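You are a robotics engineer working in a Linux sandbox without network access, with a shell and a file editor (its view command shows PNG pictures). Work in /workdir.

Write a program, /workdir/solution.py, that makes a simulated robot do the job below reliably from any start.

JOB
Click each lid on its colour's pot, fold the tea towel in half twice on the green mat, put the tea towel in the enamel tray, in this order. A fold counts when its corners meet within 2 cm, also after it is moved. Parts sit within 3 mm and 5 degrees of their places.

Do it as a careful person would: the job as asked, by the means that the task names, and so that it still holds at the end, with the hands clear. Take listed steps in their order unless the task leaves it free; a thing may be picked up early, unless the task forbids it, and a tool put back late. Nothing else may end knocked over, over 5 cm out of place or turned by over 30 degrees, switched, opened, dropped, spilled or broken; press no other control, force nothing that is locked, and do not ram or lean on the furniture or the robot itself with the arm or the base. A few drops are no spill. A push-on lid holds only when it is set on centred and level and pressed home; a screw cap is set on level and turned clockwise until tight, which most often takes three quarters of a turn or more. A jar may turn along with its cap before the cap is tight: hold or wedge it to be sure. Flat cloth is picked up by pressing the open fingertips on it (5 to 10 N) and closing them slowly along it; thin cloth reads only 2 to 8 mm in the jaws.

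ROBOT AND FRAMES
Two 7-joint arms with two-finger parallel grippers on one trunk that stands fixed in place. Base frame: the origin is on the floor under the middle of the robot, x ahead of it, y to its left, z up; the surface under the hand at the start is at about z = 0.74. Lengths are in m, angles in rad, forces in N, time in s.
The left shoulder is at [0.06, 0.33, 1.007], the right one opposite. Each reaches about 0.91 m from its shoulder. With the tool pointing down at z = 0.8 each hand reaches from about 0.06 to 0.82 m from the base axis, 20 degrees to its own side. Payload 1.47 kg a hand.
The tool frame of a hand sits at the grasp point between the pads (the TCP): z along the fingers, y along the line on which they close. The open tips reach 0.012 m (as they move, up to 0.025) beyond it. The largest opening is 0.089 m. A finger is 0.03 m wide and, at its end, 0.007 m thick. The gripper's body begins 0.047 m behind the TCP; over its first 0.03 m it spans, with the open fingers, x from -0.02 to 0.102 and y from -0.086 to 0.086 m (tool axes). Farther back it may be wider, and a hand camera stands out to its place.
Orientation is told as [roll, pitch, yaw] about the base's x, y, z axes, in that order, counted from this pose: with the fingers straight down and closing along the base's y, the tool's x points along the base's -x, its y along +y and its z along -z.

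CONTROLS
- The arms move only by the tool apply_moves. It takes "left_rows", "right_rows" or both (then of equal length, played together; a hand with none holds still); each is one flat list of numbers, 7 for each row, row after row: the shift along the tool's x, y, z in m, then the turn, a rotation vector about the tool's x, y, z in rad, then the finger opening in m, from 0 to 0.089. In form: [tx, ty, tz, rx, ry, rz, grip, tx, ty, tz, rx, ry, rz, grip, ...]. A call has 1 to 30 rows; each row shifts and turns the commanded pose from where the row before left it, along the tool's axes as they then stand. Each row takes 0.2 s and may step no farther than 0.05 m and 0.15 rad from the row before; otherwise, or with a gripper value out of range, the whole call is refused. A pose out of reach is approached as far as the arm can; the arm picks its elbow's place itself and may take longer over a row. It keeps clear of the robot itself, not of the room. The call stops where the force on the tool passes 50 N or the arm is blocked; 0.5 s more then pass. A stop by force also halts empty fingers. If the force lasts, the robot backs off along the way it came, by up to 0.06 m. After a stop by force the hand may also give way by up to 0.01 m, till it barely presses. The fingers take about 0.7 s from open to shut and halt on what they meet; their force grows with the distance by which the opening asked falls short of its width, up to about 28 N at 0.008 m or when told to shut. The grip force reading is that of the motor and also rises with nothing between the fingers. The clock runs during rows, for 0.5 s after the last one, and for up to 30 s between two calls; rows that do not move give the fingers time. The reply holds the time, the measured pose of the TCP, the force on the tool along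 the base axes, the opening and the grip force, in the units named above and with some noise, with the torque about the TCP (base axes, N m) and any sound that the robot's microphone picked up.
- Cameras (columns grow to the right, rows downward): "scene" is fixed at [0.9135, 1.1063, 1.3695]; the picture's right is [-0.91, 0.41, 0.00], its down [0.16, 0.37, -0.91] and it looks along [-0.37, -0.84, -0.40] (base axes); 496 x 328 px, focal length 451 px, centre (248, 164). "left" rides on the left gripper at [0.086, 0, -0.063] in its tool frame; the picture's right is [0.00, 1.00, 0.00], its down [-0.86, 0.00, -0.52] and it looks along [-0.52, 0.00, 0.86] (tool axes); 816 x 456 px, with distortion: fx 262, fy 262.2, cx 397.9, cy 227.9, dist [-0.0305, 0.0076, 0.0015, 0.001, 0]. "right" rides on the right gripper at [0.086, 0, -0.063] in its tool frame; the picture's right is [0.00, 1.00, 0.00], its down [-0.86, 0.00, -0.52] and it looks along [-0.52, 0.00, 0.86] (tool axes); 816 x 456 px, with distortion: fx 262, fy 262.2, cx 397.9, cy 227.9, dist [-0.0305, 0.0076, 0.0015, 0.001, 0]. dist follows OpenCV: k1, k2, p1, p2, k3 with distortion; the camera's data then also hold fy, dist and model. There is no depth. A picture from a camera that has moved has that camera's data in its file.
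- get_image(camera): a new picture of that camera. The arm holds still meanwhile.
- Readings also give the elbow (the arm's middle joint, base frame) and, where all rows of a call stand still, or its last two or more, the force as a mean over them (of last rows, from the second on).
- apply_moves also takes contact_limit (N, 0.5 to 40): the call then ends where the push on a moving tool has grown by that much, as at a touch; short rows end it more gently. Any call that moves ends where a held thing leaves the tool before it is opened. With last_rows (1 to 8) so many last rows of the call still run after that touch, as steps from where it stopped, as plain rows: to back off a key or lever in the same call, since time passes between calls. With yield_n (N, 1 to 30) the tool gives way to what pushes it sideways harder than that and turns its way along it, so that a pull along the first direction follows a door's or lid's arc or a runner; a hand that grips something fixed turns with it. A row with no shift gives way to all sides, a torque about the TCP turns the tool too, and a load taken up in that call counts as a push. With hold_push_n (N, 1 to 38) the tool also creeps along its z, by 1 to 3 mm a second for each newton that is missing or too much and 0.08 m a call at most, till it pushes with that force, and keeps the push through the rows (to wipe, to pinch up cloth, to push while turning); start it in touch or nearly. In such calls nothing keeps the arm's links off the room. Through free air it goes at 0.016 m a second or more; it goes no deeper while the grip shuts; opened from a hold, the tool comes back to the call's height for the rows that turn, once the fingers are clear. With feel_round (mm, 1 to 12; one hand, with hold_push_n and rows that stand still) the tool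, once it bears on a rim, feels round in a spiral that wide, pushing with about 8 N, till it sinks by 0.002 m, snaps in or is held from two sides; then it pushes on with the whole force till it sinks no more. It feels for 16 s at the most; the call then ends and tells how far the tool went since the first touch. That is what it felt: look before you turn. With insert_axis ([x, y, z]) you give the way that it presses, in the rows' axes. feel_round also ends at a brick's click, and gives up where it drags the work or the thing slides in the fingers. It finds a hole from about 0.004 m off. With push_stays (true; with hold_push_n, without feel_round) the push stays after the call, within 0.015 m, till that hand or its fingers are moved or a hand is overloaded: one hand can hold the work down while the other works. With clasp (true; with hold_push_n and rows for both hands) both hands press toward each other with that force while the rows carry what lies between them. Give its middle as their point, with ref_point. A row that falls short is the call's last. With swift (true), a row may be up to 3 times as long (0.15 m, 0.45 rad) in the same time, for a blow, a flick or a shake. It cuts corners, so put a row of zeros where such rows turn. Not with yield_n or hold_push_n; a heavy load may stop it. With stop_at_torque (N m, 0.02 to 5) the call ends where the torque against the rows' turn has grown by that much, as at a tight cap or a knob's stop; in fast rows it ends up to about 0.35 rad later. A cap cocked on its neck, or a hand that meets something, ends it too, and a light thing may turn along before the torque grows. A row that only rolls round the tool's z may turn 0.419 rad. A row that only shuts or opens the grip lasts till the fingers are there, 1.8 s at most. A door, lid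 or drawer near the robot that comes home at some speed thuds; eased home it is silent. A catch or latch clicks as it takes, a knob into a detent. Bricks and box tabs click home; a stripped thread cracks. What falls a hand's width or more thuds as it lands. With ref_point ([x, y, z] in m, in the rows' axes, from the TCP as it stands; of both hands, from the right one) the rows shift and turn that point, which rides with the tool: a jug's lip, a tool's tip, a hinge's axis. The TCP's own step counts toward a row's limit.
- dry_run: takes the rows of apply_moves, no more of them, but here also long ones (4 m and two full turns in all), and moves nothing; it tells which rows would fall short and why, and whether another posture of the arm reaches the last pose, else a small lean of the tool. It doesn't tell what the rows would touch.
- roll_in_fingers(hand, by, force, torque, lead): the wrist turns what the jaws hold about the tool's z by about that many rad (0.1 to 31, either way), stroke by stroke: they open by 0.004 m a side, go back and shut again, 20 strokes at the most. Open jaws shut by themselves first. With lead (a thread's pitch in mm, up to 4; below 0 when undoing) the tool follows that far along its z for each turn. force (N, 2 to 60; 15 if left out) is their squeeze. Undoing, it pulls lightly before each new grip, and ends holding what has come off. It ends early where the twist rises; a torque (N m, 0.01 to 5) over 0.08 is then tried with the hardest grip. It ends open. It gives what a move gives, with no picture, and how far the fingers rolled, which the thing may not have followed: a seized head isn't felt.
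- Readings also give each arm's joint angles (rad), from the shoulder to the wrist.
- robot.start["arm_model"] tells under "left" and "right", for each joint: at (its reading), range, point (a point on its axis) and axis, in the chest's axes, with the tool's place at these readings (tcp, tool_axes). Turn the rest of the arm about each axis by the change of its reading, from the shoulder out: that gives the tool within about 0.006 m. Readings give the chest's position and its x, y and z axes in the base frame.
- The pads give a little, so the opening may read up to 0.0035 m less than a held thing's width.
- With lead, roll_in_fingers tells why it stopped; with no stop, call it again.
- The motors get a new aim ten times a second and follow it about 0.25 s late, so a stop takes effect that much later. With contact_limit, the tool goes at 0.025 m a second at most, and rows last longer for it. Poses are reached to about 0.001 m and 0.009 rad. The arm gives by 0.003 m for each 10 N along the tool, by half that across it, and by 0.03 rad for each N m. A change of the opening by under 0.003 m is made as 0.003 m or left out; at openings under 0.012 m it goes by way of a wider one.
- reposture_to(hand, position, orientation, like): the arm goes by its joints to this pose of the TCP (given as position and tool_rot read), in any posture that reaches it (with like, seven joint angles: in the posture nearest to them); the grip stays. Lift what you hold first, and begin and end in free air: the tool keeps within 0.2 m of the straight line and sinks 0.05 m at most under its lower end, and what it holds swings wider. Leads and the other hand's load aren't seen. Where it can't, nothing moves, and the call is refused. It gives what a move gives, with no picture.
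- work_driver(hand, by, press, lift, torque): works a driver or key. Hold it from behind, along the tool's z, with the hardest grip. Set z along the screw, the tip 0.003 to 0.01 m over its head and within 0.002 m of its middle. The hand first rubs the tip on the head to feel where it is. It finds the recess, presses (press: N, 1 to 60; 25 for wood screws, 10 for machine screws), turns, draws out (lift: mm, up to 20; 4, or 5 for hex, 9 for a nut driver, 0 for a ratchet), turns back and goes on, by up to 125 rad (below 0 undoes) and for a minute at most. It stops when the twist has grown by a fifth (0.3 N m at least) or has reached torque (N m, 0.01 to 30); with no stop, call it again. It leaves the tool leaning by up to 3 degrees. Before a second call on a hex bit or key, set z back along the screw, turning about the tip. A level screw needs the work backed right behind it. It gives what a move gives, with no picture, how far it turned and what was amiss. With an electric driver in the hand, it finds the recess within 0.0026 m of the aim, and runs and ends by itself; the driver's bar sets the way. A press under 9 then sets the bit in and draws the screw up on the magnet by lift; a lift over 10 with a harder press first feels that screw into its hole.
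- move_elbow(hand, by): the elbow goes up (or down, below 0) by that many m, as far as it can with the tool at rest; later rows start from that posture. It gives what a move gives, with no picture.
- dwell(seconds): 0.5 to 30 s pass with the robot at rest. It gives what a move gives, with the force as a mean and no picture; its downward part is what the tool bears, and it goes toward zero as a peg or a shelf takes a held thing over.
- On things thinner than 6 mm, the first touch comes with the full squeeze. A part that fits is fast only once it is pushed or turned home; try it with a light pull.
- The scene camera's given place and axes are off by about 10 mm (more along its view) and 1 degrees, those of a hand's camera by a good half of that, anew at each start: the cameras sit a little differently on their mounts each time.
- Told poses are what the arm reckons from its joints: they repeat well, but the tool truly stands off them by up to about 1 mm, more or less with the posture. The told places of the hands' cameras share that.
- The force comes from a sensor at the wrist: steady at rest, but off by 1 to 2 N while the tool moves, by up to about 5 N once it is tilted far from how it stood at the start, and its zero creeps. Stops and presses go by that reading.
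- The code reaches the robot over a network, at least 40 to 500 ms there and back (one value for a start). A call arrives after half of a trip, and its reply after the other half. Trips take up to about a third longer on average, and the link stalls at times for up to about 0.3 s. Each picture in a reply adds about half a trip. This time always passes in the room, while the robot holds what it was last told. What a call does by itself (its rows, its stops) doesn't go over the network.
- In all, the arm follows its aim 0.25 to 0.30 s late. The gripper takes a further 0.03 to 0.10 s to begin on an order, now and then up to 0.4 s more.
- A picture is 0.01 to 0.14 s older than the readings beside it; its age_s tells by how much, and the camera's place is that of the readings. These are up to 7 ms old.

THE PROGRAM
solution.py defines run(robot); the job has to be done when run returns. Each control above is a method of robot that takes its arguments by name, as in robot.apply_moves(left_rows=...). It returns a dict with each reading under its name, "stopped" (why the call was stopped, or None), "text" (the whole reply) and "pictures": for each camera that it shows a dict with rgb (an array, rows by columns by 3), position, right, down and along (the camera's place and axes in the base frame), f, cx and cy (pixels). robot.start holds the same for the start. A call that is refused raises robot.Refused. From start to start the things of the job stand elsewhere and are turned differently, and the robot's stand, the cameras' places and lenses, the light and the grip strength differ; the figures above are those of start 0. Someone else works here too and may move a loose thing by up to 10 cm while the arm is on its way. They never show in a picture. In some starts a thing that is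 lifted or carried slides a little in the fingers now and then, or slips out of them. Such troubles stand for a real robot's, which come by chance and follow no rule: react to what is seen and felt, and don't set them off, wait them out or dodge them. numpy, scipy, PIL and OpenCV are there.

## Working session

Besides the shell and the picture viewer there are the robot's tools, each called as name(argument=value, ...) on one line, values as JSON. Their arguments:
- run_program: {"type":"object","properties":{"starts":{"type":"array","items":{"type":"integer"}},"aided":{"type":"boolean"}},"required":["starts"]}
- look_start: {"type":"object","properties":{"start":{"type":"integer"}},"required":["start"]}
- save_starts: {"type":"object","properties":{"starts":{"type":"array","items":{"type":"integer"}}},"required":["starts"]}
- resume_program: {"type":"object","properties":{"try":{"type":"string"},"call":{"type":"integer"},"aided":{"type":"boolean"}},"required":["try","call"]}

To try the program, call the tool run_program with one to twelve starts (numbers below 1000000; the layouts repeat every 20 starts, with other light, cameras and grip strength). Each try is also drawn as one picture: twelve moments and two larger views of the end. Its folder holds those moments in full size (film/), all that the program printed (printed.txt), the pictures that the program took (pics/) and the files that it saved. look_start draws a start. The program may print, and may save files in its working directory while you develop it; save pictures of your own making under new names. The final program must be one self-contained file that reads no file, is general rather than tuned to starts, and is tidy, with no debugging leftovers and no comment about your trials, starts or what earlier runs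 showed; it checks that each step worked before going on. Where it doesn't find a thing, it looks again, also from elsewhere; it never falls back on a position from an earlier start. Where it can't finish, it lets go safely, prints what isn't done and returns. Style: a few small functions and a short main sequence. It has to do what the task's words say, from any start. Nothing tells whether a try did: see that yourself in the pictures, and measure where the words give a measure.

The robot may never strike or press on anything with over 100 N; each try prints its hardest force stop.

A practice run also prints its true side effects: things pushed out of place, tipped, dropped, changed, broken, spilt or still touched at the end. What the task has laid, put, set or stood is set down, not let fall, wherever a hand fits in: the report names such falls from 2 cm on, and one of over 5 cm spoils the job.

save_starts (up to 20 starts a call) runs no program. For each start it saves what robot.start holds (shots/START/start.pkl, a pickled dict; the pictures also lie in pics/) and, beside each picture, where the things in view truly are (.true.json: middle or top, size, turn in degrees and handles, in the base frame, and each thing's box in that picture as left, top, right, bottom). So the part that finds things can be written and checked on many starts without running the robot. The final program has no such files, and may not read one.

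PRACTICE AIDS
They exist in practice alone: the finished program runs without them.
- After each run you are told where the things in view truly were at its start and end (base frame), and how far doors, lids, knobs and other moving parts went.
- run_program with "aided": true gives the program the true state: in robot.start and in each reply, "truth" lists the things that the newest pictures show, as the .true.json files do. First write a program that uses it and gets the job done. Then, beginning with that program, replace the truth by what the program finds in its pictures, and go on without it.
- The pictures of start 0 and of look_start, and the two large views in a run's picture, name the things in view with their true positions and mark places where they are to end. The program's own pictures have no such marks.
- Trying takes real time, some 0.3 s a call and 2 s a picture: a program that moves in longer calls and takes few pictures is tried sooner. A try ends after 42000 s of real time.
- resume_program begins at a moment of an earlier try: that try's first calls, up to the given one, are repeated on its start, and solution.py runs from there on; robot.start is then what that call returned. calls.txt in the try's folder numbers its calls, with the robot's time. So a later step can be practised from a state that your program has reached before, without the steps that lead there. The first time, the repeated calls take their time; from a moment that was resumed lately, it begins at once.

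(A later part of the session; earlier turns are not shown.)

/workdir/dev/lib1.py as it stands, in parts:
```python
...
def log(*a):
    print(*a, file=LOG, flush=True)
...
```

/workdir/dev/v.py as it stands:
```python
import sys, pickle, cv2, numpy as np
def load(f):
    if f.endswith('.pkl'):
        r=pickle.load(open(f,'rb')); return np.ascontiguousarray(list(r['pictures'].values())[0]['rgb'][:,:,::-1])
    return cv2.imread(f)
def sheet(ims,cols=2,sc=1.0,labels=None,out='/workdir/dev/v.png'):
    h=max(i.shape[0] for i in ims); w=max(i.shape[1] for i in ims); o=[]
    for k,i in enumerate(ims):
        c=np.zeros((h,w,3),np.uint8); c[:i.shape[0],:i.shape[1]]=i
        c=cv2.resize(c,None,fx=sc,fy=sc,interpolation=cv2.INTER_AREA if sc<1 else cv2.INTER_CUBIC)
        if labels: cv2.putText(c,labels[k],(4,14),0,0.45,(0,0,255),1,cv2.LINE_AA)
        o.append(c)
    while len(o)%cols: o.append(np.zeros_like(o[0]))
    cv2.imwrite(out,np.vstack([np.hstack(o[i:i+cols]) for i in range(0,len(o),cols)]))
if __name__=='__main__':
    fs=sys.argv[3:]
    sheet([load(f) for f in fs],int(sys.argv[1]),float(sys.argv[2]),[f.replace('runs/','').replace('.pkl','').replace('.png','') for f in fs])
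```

View /workdir/dev/v.png

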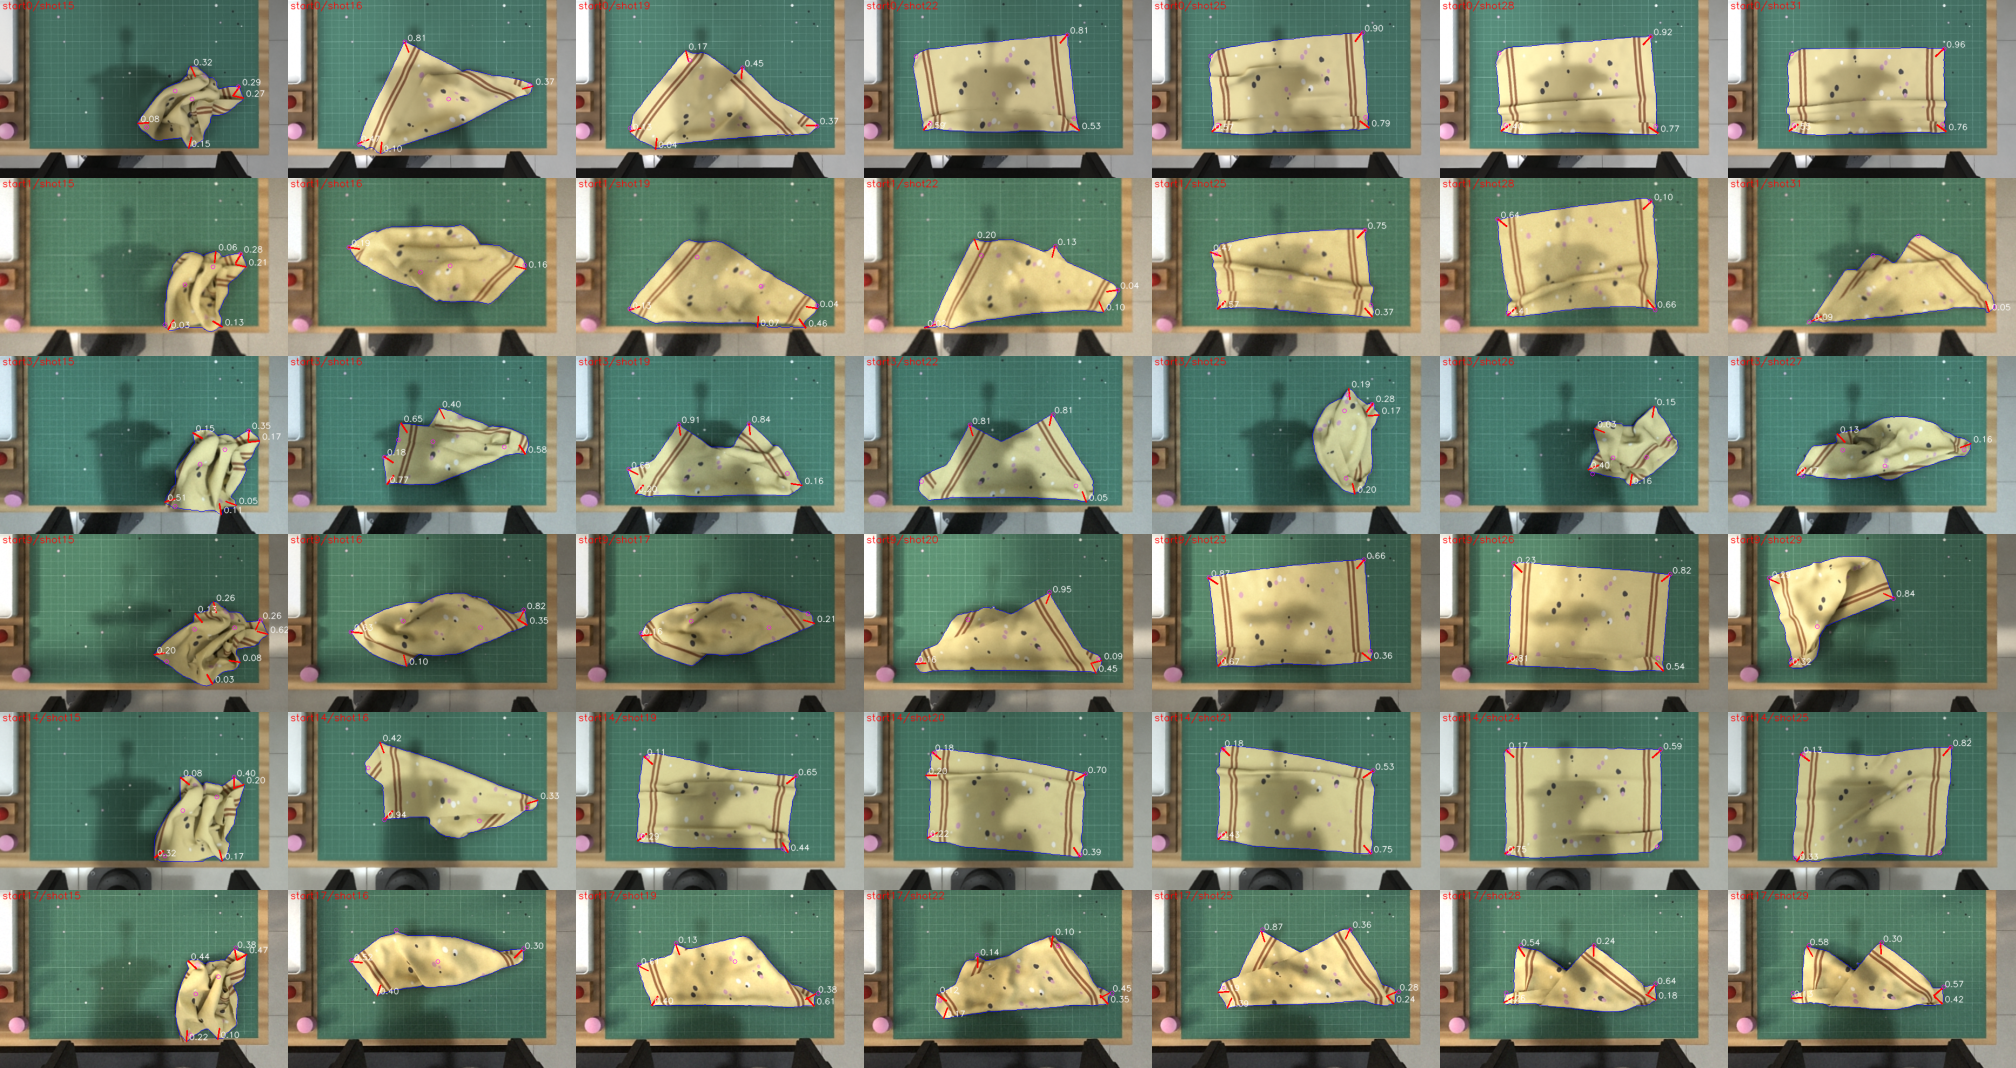

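```bash
cd /workdir && cat > dev/sl.py <<'E'
import sys,re
for d in sys.argv[1:]:
    print('==',d); L=open(d+'/log.txt').read().split('\n'); on=False
    for l in L:
        if l.startswith('ROUND'): on=True; print(l[:62]); continue
        if not on: continue
        m=re.findall(r'([lr]) \[([^\]]*)\] F\[([^\]]*)\] gap (\S+) (\S+)',l)
        if m and any(float(x[3])<0.012 for x in m):
            print('  ',l.split()[1],' | '.join('%s %s F%s g%.1f %s'%(h,' '.join(('%.3f' if i<3 else '%.1f')%float(v) for i,v in enumerate(p.split(','))),F.replace(' ',''),float(g)*1e3,gf) for h,p,F,g,gf in m), ('STOP '+l.split('stopped')[1][:70]) if 'stopped' in l and 'as much as' not in l else '')
E
python3 dev/sl.py runs/006_start{14,9,3}
```

```text
== runs/006_start14
ROUND 0 area 0.0420 L 0.275 W 0.206 w 0.192 even 0.10 pair -9.
   t=51.2 r 0.710 -0.422 0.767 -4.7 0.0 -0.0 F-1.6,0.3,7.3 g5.6 4.5 
   t=56.1 r 0.672 0.040 1.305 -3.1 0.8 0.5 F0.7,0.5,-0.6 g3.5 27.0 
   t=60.3 r 0.673 -0.419 0.778 -3.1 0.0 0.0 F-0.3,0.3,0.1 g3.5 27.3 
ROUND 1 area 0.0680 L 0.491 W 0.200 w 0.183 even 0.30 pair 1.4
   t=79.4 l 0.636 -0.056 0.766 3.9 0.0 -0.0 F0.1,-1.9,7.3 g1.6 27.7 | r 0.666 -0.440 0.768 -2.9 0.0 -0.0 F-0.2,2.5,6.8 g7.7 11.5 
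   t=82.2 l 0.781 0.040 1.098 3.9 0.6 -0.2 F-0.6,-1.1,0.1 g1.6 27.1 | r 0.780 -0.351 1.099 -3.0 0.4 -0.0 F0.2,1.3,-0.5 g2.9 26.6 
   t=83.9 r 0.780 -0.358 1.099 -2.9 0.4 -0.0 F0.8,2.5,-0.1 g2.9 26.7 
   t=88.5 l 0.560 0.040 0.772 3.9 0.0 -0.0 F0.0,-2.5,0.1 g1.6 27.6 | r 0.562 -0.350 0.773 -3.0 0.0 0.0 F0.0,2.8,5.3 g2.9 26.9 
ROUND 2 area 0.0970 L 0.438 W 0.253 w 0.246 even 0.37 pair 1.0
   t=104.9 l 0.783 0.019 0.768 2.4 0.3 -0.2 F-2.2,-2.7,6.8 g0.0 21.0 | r 0.724 -0.359 0.768 -2.5 0.0 0.0 F-0.6,2.5,6.4 g1.6 27.4 
ROUND 3 area 0.1081 L 0.452 W 0.267 w 0.259 even 0.58 pair 1.2
   t=121.5 l 0.793 0.018 0.769 2.4 0.4 -0.2 F-2.5,-3.5,6.8 g0.0 22.0 | r 0.732 -0.361 0.768 -2.6 0.0 0.0 F0.8,2.9,5.9 g1.6 26.4 
ROUND 4 area 0.1101 L 0.448 W 0.275 w 0.267 even 0.50 pair 1.4
   t=142.3 l 0.577 0.027 0.766 3.8 0.0 -0.0 F0.9,-3.7,6.0 g4.5 3.2 | r 0.540 -0.361 0.766 -4.0 0.0 -0.0 F1.0,3.7,7.1 g2.9 26.7 
   t=145.2 l 0.782 0.040 1.098 4.0 0.6 -0.2 F0.3,-1.7,-0.1 g2.4 26.8 | r 0.781 -0.360 1.099 -3.9 0.4 -0.0 F0.4,1.9,-0.1 g2.9 26.4 
   t=146.7 r 0.781 -0.364 1.099 -3.9 0.4 -0.0 F0.4,2.5,0.0 g2.9 26.8 
   t=151.3 l 0.561 0.039 0.775 3.9 0.0 -0.0 F1.8,-3.6,5.1 g2.4 25.9 | r 0.560 -0.358 0.771 -3.9 0.0 0.0 F0.1,3.4,0.0 g2.4 27.2 
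ROUND 5 area 0.1286 L 0.440 W 0.309 w 0.305 even 0.57 pair 1.2
   t=170.9 l 0.536 0.030 0.766 3.8 0.0 -0.0 F0.8,-0.9,8.4 g4.0 3.5 | r 0.793 -0.367 0.767 -2.4 0.1 -0.0 F-0.3,2.1,5.8 g0.0 20.6 
ROUND 6 area 0.1224 L 0.448 W 0.309 w 0.298 even 0.43 pair 1.1
== runs/006_start9
ROUND 0 area 0.0392 L 0.283 W 0.190 w 0.174 even 0.49 pair -9.
   t=44.7 r 0.491 -0.651 0.767 -3.4 0.0 -0.0 F-0.6,1.3,7.2 g4.8 3.9 
   t=49.0 r 0.522 -0.109 1.306 -3.1 0.3 0.1 F0.2,-0.1,-0.5 g1.9 28.0 
   t=53.9 r 0.520 -0.572 0.780 -3.1 0.0 -0.0 F0.1,-0.1,-0.1 g1.9 27.9 
ROUND 1 area 0.0598 L 0.483 W 0.171 w 0.161 even 0.32 pair 1.1
   t=72.8 l 0.491 -0.113 0.766 3.1 0.0 -0.0 F-1.3,-0.5,7.2 g2.9 8.2 | r 0.541 -0.571 0.767 -2.1 0.0 -0.0 F-0.2,0.5,7.1 g0.0 22.4 
ROUND 2 area 0.0605 L 0.477 W 0.172 w 0.162 even 0.30 pair 0.3
   t=92.1 l 0.485 -0.116 0.766 3.3 0.0 -0.0 F-0.6,-0.5,7.7 g3.2 3.9 | r 0.521 -0.568 0.767 -3.5 0.0 0.0 F0.1,1.1,6.7 g2.9 6.3 
   t=94.9 l 0.629 -0.080 1.059 3.2 0.2 -0.1 F-0.2,-0.2,-0.1 g2.4 27.5 | r 0.628 -0.538 1.061 -3.6 0.0 0.0 F0.2,0.6,-0.4 g2.4 4.7 
   t=97.6 r 0.627 -0.577 1.060 -3.6 0.0 0.0 F0.4,2.7,-0.3 g2.4 5.0 
   t=101.4 l 0.409 -0.080 0.773 3.2 -0.0 -0.0 F-0.1,-2.3,0.5 g2.4 27.5 | r 0.409 -0.570 0.773 -3.6 0.0 -0.0 F0.6,3.1,0.7 g2.4 5.1 
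ROUND 3 area 0.0701 L 0.518 W 0.221 w 0.174 even 0.21 pair 1.1
   t=120.0 l 0.400 -0.080 0.767 3.5 0.0 -0.0 F-0.5,0.6,7.9 g4.0 9.4 | r 0.588 -0.431 0.766 -1.9 0.0 0.0 F-1.6,1.1,6.8 g1.6 28.4 
   t=122.7 l 0.630 -0.108 1.099 3.1 0.3 -0.3 F0.2,0.0,-0.3 g2.4 5.4 | r 0.630 -0.512 1.100 -2.4 0.0 -0.0 F0.1,0.3,-0.7 g1.3 27.9 
   t=125.1 r 0.630 -0.542 1.100 -2.4 0.0 -0.0 F0.1,1.4,-0.4 g1.3 27.9 
   t=129.0 l 0.410 -0.110 0.773 3.1 -0.0 -0.0 F-0.3,-1.4,0.3 g2.4 4.3 | r 0.410 -0.535 0.773 -2.4 0.0 0.0 F0.3,1.5,1.1 g1.3 27.9 
ROUND 4 area 0.1176 L 0.438 W 0.287 w 0.285 even 0.46 pair 1.7
   t=147.8 l 0.635 -0.092 0.767 2.6 0.0 -0.0 F-0.3,-4.3,7.4 g1.6 27.8 | r 0.684 -0.494 0.766 -2.3 0.0 0.0 F-1.1,4.4,6.9 g3.2 5.3 
   t=150.3 l 0.630 -0.111 1.096 2.4 0.3 -0.2 F-0.9,-2.7,0.0 g1.6 27.7 | r 0.629 -0.524 1.100 -2.4 0.0 -0.0 F0.4,3.0,-0.1 g3.2 4.8 
   t=151.7 r 0.630 -0.529 1.100 -2.4 0.0 0.0 F0.5,3.3,-0.8 g3.2 4.2 
   t=155.6 l 0.410 -0.111 0.775 2.4 0.0 -0.0 F-0.1,-7.1,1.1 g1.6 28.0 | r 0.407 -0.524 0.773 -2.4 -0.0 -0.0 F0.1,7.6,0.3 g3.2 5.4 
ROUND 5 area 0.1218 L 0.440 W 0.289 w 0.285 even 0.87 pair 1.6
   t=172.6 l 0.413 -0.121 0.767 3.8 0.0 -0.0 F1.0,-1.6,8.0 g4.8 5.1 | r 0.395 -0.531 0.767 -3.9 0.0 0.0 F1.4,1.5,6.2 g1.9 2.8 
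   t=174.2 l 0.454 -0.114 0.886 3.8 0.1 -0.0 F0.0,0.1,0.0 g2.4 28.7 | r 0.437 -0.530 0.887 -3.9 0.0 0.0 F0.3,0.3,-0.1 g0.0 22.9 STOP  in row 4 (right hand): the held thing left the tool; the commanded po
   t=178.2 r 0.437 -0.610 0.888 -3.9 0.0 0.0 F0.1,0.3,-0.2 g0.0 21.7 
   t=183.1 l 0.410 -0.110 0.773 3.8 0.0 -0.0 F-0.1,-0.1,1.3 g2.4 28.0 | r 0.410 -0.604 0.772 -3.9 0.0 0.0 F0.7,0.1,-0.2 g0.0 22.7 
ROUND 6 area 0.0585 L 0.332 W 0.271 w 0.227 even 0.02 pair -9.
== runs/006_start3
ROUND 0 area 0.0393 L 0.276 W 0.192 w 0.175 even 0.60 pair -9.
   t=36.0 r 0.320 -0.300 0.768 -2.9 0.0 0.0 F0.4,-1.4,7.3 g8.3 19.6 
   t=40.0 r 0.474 -0.011 1.306 -3.1 0.3 0.2 F0.2,-0.1,-0.6 g8.0 18.9 
   t=44.7 r 0.473 -0.469 0.778 -3.1 0.0 0.0 F0.1,0.1,0.4 g8.0 18.7 
ROUND 1 area 0.0525 L 0.412 W 0.196 w 0.175 even 0.27 pair 1.0
   t=68.2 l 0.381 -0.111 0.767 4.0 0.0 -0.0 F1.3,-0.3,8.1 g5.1 3.2 | r 0.467 -0.466 0.769 -4.1 0.0 0.0 F1.1,1.1,8.2 g9.9 18.5 
   t=70.8 l 0.582 -0.010 1.098 3.8 0.1 -0.0 F0.3,-0.7,-0.6 g2.9 22.0 | r 0.583 -0.378 1.098 -4.3 -0.0 -0.0 F0.4,0.0,-0.5 g9.6 17.4 
   t=74.2 r 0.584 -0.430 1.098 -4.3 -0.0 0.0 F0.2,2.4,-0.4 g9.6 17.1 
   t=77.8 l 0.364 -0.010 0.773 3.8 0.0 -0.0 F0.4,-2.7,1.2 g2.9 22.3 | r 0.361 -0.426 0.774 -4.3 -0.0 -0.0 F0.4,2.3,1.0 g9.6 17.6 
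ROUND 2 area 0.0656 L 0.483 W 0.202 w 0.175 even 0.15 pair 0.7
   t=96.4 l 0.390 0.010 0.767 2.7 -0.0 -0.0 F-1.1,-1.3,8.3 g6.7 8.6 | r 0.362 -0.427 0.769 -3.3 0.0 -0.0 F-0.6,-0.5,7.3 g2.6 21.3 
   t=99.7 l 0.583 0.021 1.060 2.7 -0.0 0.0 F0.1,-0.3,-0.2 g6.7 8.7 | r 0.581 -0.423 1.061 -3.3 -0.0 0.0 F-0.3,0.7,-0.5 g2.6 22.0 
   t=102.0 r 0.581 -0.452 1.062 -3.3 -0.0 0.0 F0.1,2.4,-0.4 g2.6 22.0 
   t=105.3 l 0.362 0.020 0.772 2.7 0.0 0.0 F0.4,-2.2,0.0 g4.5 2.8 | r 0.363 -0.447 0.772 -3.3 0.0 -0.0 F0.2,2.2,0.2 g2.6 21.8 
ROUND 3 area 0.0747 L 0.486 W 0.242 w 0.196 even 0.17 pair 0.4
   t=126.1 l 0.501 -0.124 0.766 1.9 -0.0 -0.0 F-1.5,-3.2,5.7 g1.3 22.7 | r 0.334 -0.431 0.770 -4.4 0.0 0.0 F1.1,3.3,8.8 g7.0 9.8 
   t=129.6 l 0.584 -0.010 1.099 2.4 0.1 -0.1 F0.3,-0.1,-0.5 g1.3 21.4 | r 0.582 -0.365 1.100 -3.9 -0.0 -0.0 F0.3,-0.1,-0.3 g5.1 5.0 
   t=131.5 r 0.582 -0.384 1.101 -3.9 -0.0 -0.0 F0.4,0.0,-0.7 g5.1 5.1 
   t=136.4 l 0.364 -0.010 0.774 2.4 0.0 0.0 F0.1,0.1,-0.2 g0.0 18.0 | r 0.366 -0.376 0.773 -3.9 0.0 -0.0 F1.4,1.0,6.1 g4.5 21.4 
ROUND 4 area 0.0360 L 0.287 W 0.176 w 0.161 even 0.57 pair -9.
   t=155.2 r 0.571 -0.421 0.770 -2.2 0.0 0.0 F-0.1,0.0,7.5 g8.0 10.5 
   t=159.1 r 0.473 -0.008 1.304 -3.1 0.3 0.2 F0.3,0.5,-0.9 g2.9 21.8 
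   t=163.9 r 0.476 -0.468 0.777 -3.1 0.0 0.0 F0.1,-0.3,2.1 g2.9 21.6 
ROUND 5 area 0.0338 L 0.261 W 0.192 w 0.164 even 0.38 pair -9.
   t=177.6 r 0.411 -0.252 0.768 -2.7 0.0 0.0 F0.5,0.1,6.5 g8.3 21.7 
   t=181.3 r 0.473 -0.010 1.305 -3.1 0.3 0.2 F0.4,0.5,-0.8 g2.9 9.8 
   t=185.7 r 0.472 -0.469 0.779 -3.1 0.0 -0.0 F0.5,0.9,3.5 g2.9 21.7 
ROUND 6 area 0.0547 L 0.485 W 0.170 w 0.151 even 0.15 pair 0.3
```

```bash
cd /workdir && python3 - <<'E'
import sys,glob; sys.path.insert(0,'dev')
from v import *
fs=[f for s in (0,9,3,17) for f in sorted(glob.glob(f'runs/006_start{s}/shot*_scene.pkl'))[:4]]
sheet([load(f) for f in fs],4,1.0,[f[9:-4] for f in fs])
E
```

```text
(no output)
```

View /workdir/dev/v.png

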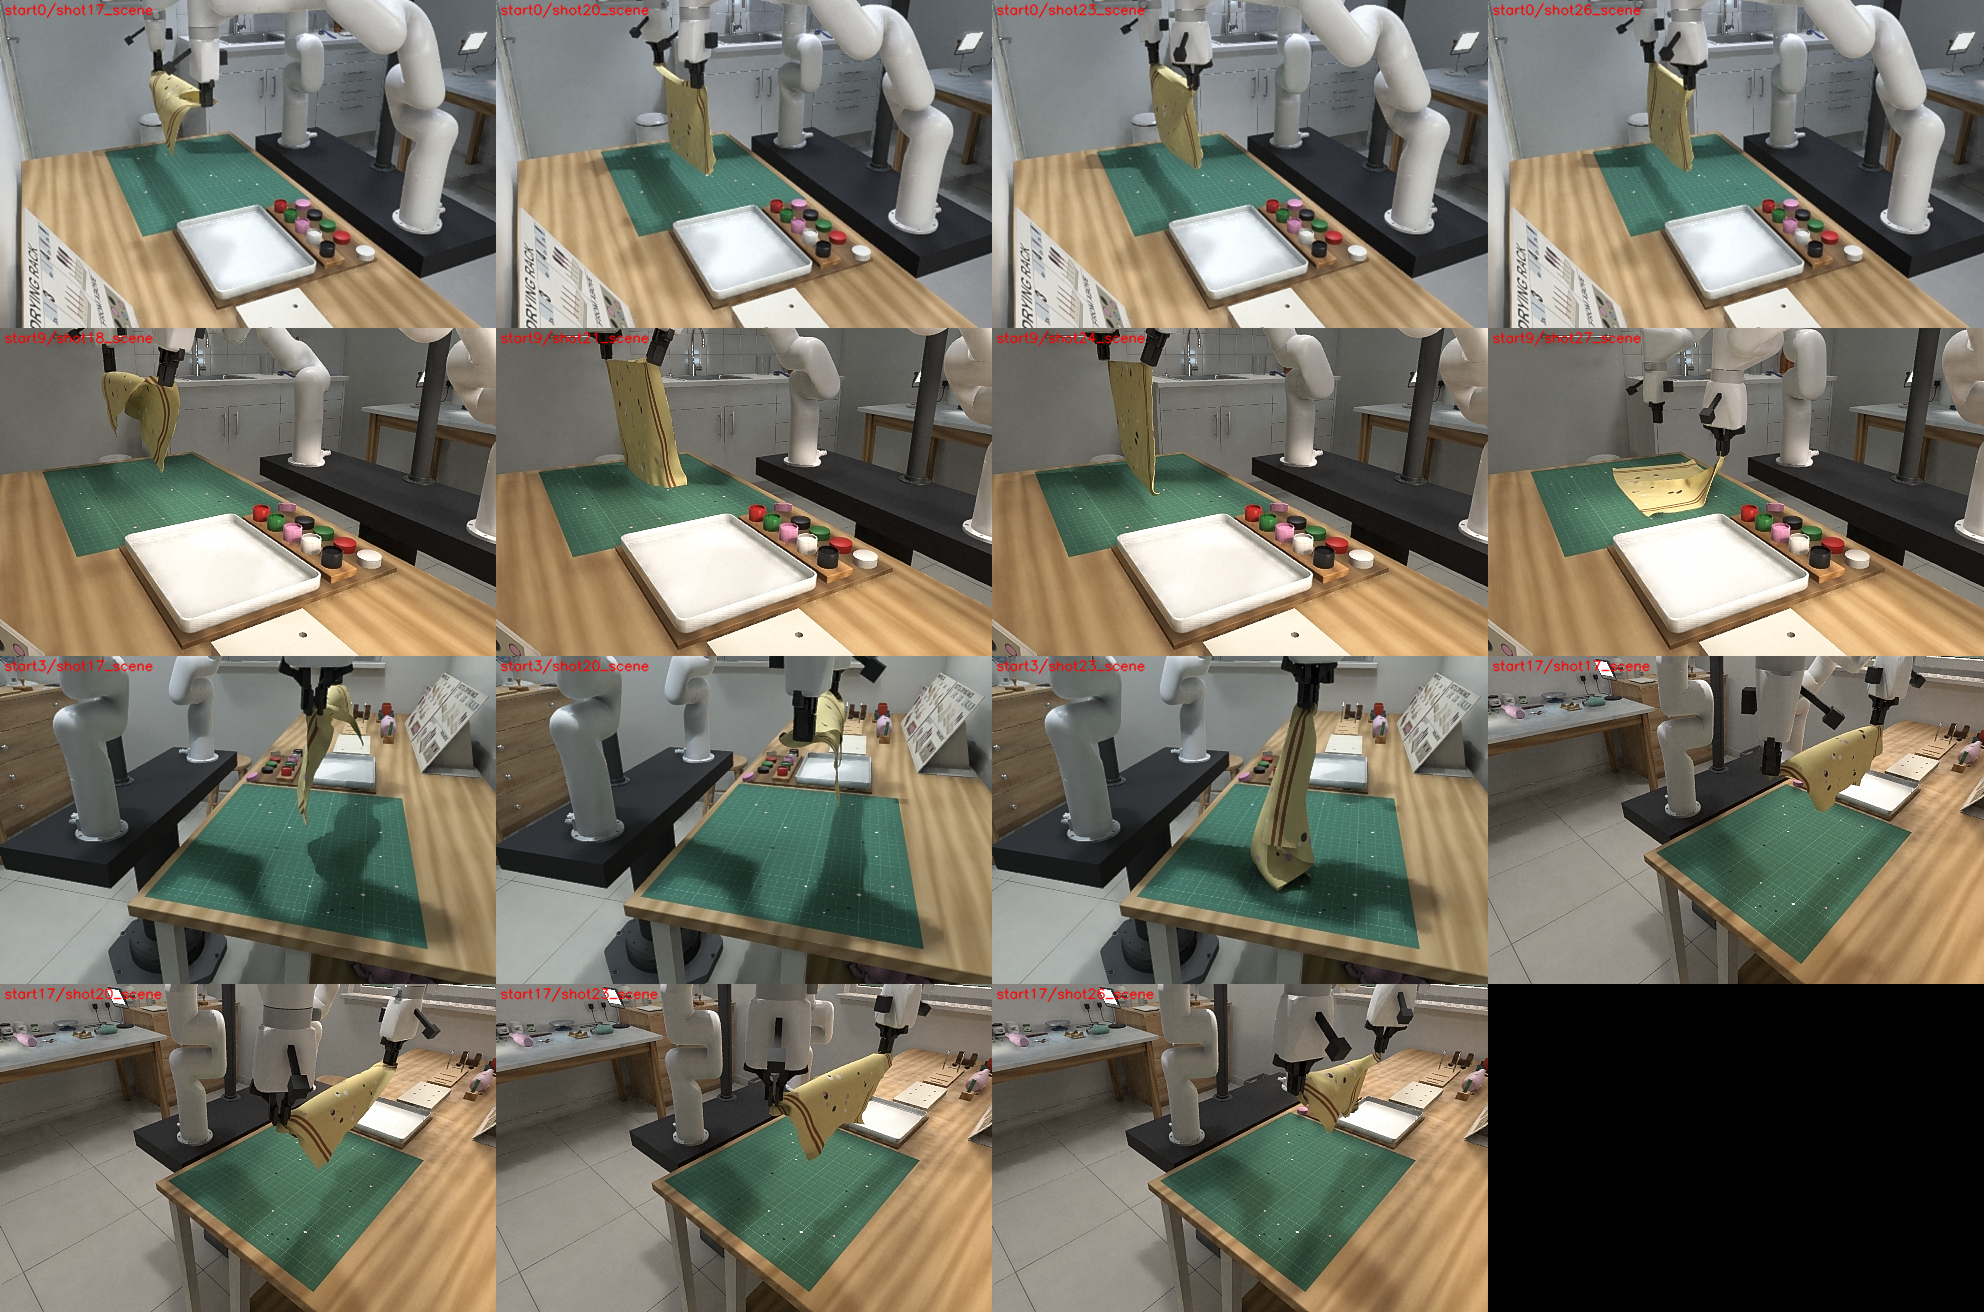

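```bash
cd /workdir && for s in 9 14 1 0; do echo == $s; grep -B2 "ROUND [3456]" runs/006_start$s/log.txt | grep -v "^--" | cut -c1-150 | grep -v "^ROUND [0-9] XX" | awk '/towel/{printf "%s ",$NF} /dist/{printf "%s ",$0} /ROUND/{print substr($0,1,52)}'; done; python3 - <<'E'
import sys,glob; sys.path.insert(0,'dev')
from v import *
fs=['runs/006_start9/shot26_right.pkl','runs/006_start14/shot24_right.pkl','runs/006_start9/shot25_right.pkl','runs/006_start0/shot27_right.pkl']
sheet([load(f) for f in fs],2,1.1,[f[9:-4] for f in fs])
E
```

```text
== 9
0.5   dist [(1, 0, 379), (2, 0, 238), (2, 1, 230), (3, 0, 174), (3, 1, 497), (3, 2, 406)] ROUND 3 area 0.0701 L 0.518 W 0.221 w 0.174 even 0.2
0.85   dist [(1, 0, 432), (2, 0, 494), (2, 1, 256), (3, 0, 211), (3, 1, 474), (3, 2, 417)] ROUND 4 area 0.1176 L 0.438 W 0.287 w 0.285 even 0.4
0.89   dist [(1, 0, 408), (2, 0, 496), (2, 1, 235), (3, 0, 255), (3, 1, 478), (3, 2, 436)] ROUND 5 area 0.1218 L 0.440 W 0.289 w 0.285 even 0.8
0.43   dist [(1, 0, 116), (2, 0, 331), (2, 1, 226), (3, 0, 236), (3, 1, 190), (3, 2, 349)] ROUND 6 area 0.0585 L 0.332 W 0.271 w 0.227 even 0.0
== 14
0.78   dist [(1, 0, 416), (2, 0, 460), (2, 1, 225), (3, 0, 228), (3, 1, 493), (3, 2, 423)] ROUND 3 area 0.1081 L 0.452 W 0.267 w 0.259 even 0.5
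0.8   dist [(1, 0, 419), (2, 0, 460), (2, 1, 227), (3, 0, 238), (3, 1, 497), (3, 2, 419)] ROUND 4 area 0.1101 L 0.448 W 0.275 w 0.267 even 0.5
0.93   dist [(1, 0, 415), (2, 0, 512), (2, 1, 269), (3, 0, 284), (3, 1, 492), (3, 2, 424)] ROUND 5 area 0.1286 L 0.440 W 0.309 w 0.305 even 0.5
0.89   dist [(1, 0, 401), (2, 0, 529), (2, 1, 293), (3, 0, 289), (3, 1, 467), (3, 2, 410)] ROUND 6 area 0.1224 L 0.448 W 0.309 w 0.298 even 0.4
== 1
0.58   dist [(1, 0, 390), (2, 0, 206), (2, 1, 212), (3, 0, 230), (3, 1, 518), (3, 2, 398)] ROUND 3 area 0.0802 L 0.545 W 0.240 w 0.210 even 0.2
0.66   dist [(1, 0, 422), (2, 0, 438), (2, 1, 208), (3, 0, 106), (3, 1, 454), (3, 2, 419)] ROUND 4 area 0.0920 L 0.451 W 0.248 w 0.234 even 0.3
0.89   dist [(1, 0, 428), (2, 0, 505), (2, 1, 303), (3, 0, 262), (3, 1, 502), (3, 2, 408)] ROUND 5 area 0.1222 L 0.438 W 0.309 w 0.292 even 0.4
0.51   dist [(1, 0, 385), (2, 0, 518), (2, 1, 289), (3, 0, 256), (3, 1, 136), (3, 2, 366)] ROUND 6 area 0.0705 L 0.511 W 0.227 w 0.176 even 0.1
== 0
0.77   dist [(1, 0, 401), (2, 0, 454), (2, 1, 234), (3, 0, 190), (3, 1, 472), (3, 2, 425)] ROUND 3 area 0.1068 L 0.444 W 0.273 w 0.259 even 0.4
0.8   dist [(1, 0, 409), (2, 0, 477), (2, 1, 236), (3, 0, 194), (3, 1, 463), (3, 2, 427)] ROUND 4 area 0.1101 L 0.437 W 0.271 w 0.265 even 0.5
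0.79   dist [(1, 0, 417), (2, 0, 472), (2, 1, 248), (3, 0, 199), (3, 1, 479), (3, 2, 424)] ROUND 5 area 0.1101 L 0.443 W 0.274 w 0.264 even 0.3
0.74   dist [(1, 0, 413), (2, 0, 468), (2, 1, 210), (3, 0, 198), (3, 1, 463), (3, 2, 425)] ROUND 6 area 0.1024 L 0.447 W 0.242 w 0.238 even 0.9
```

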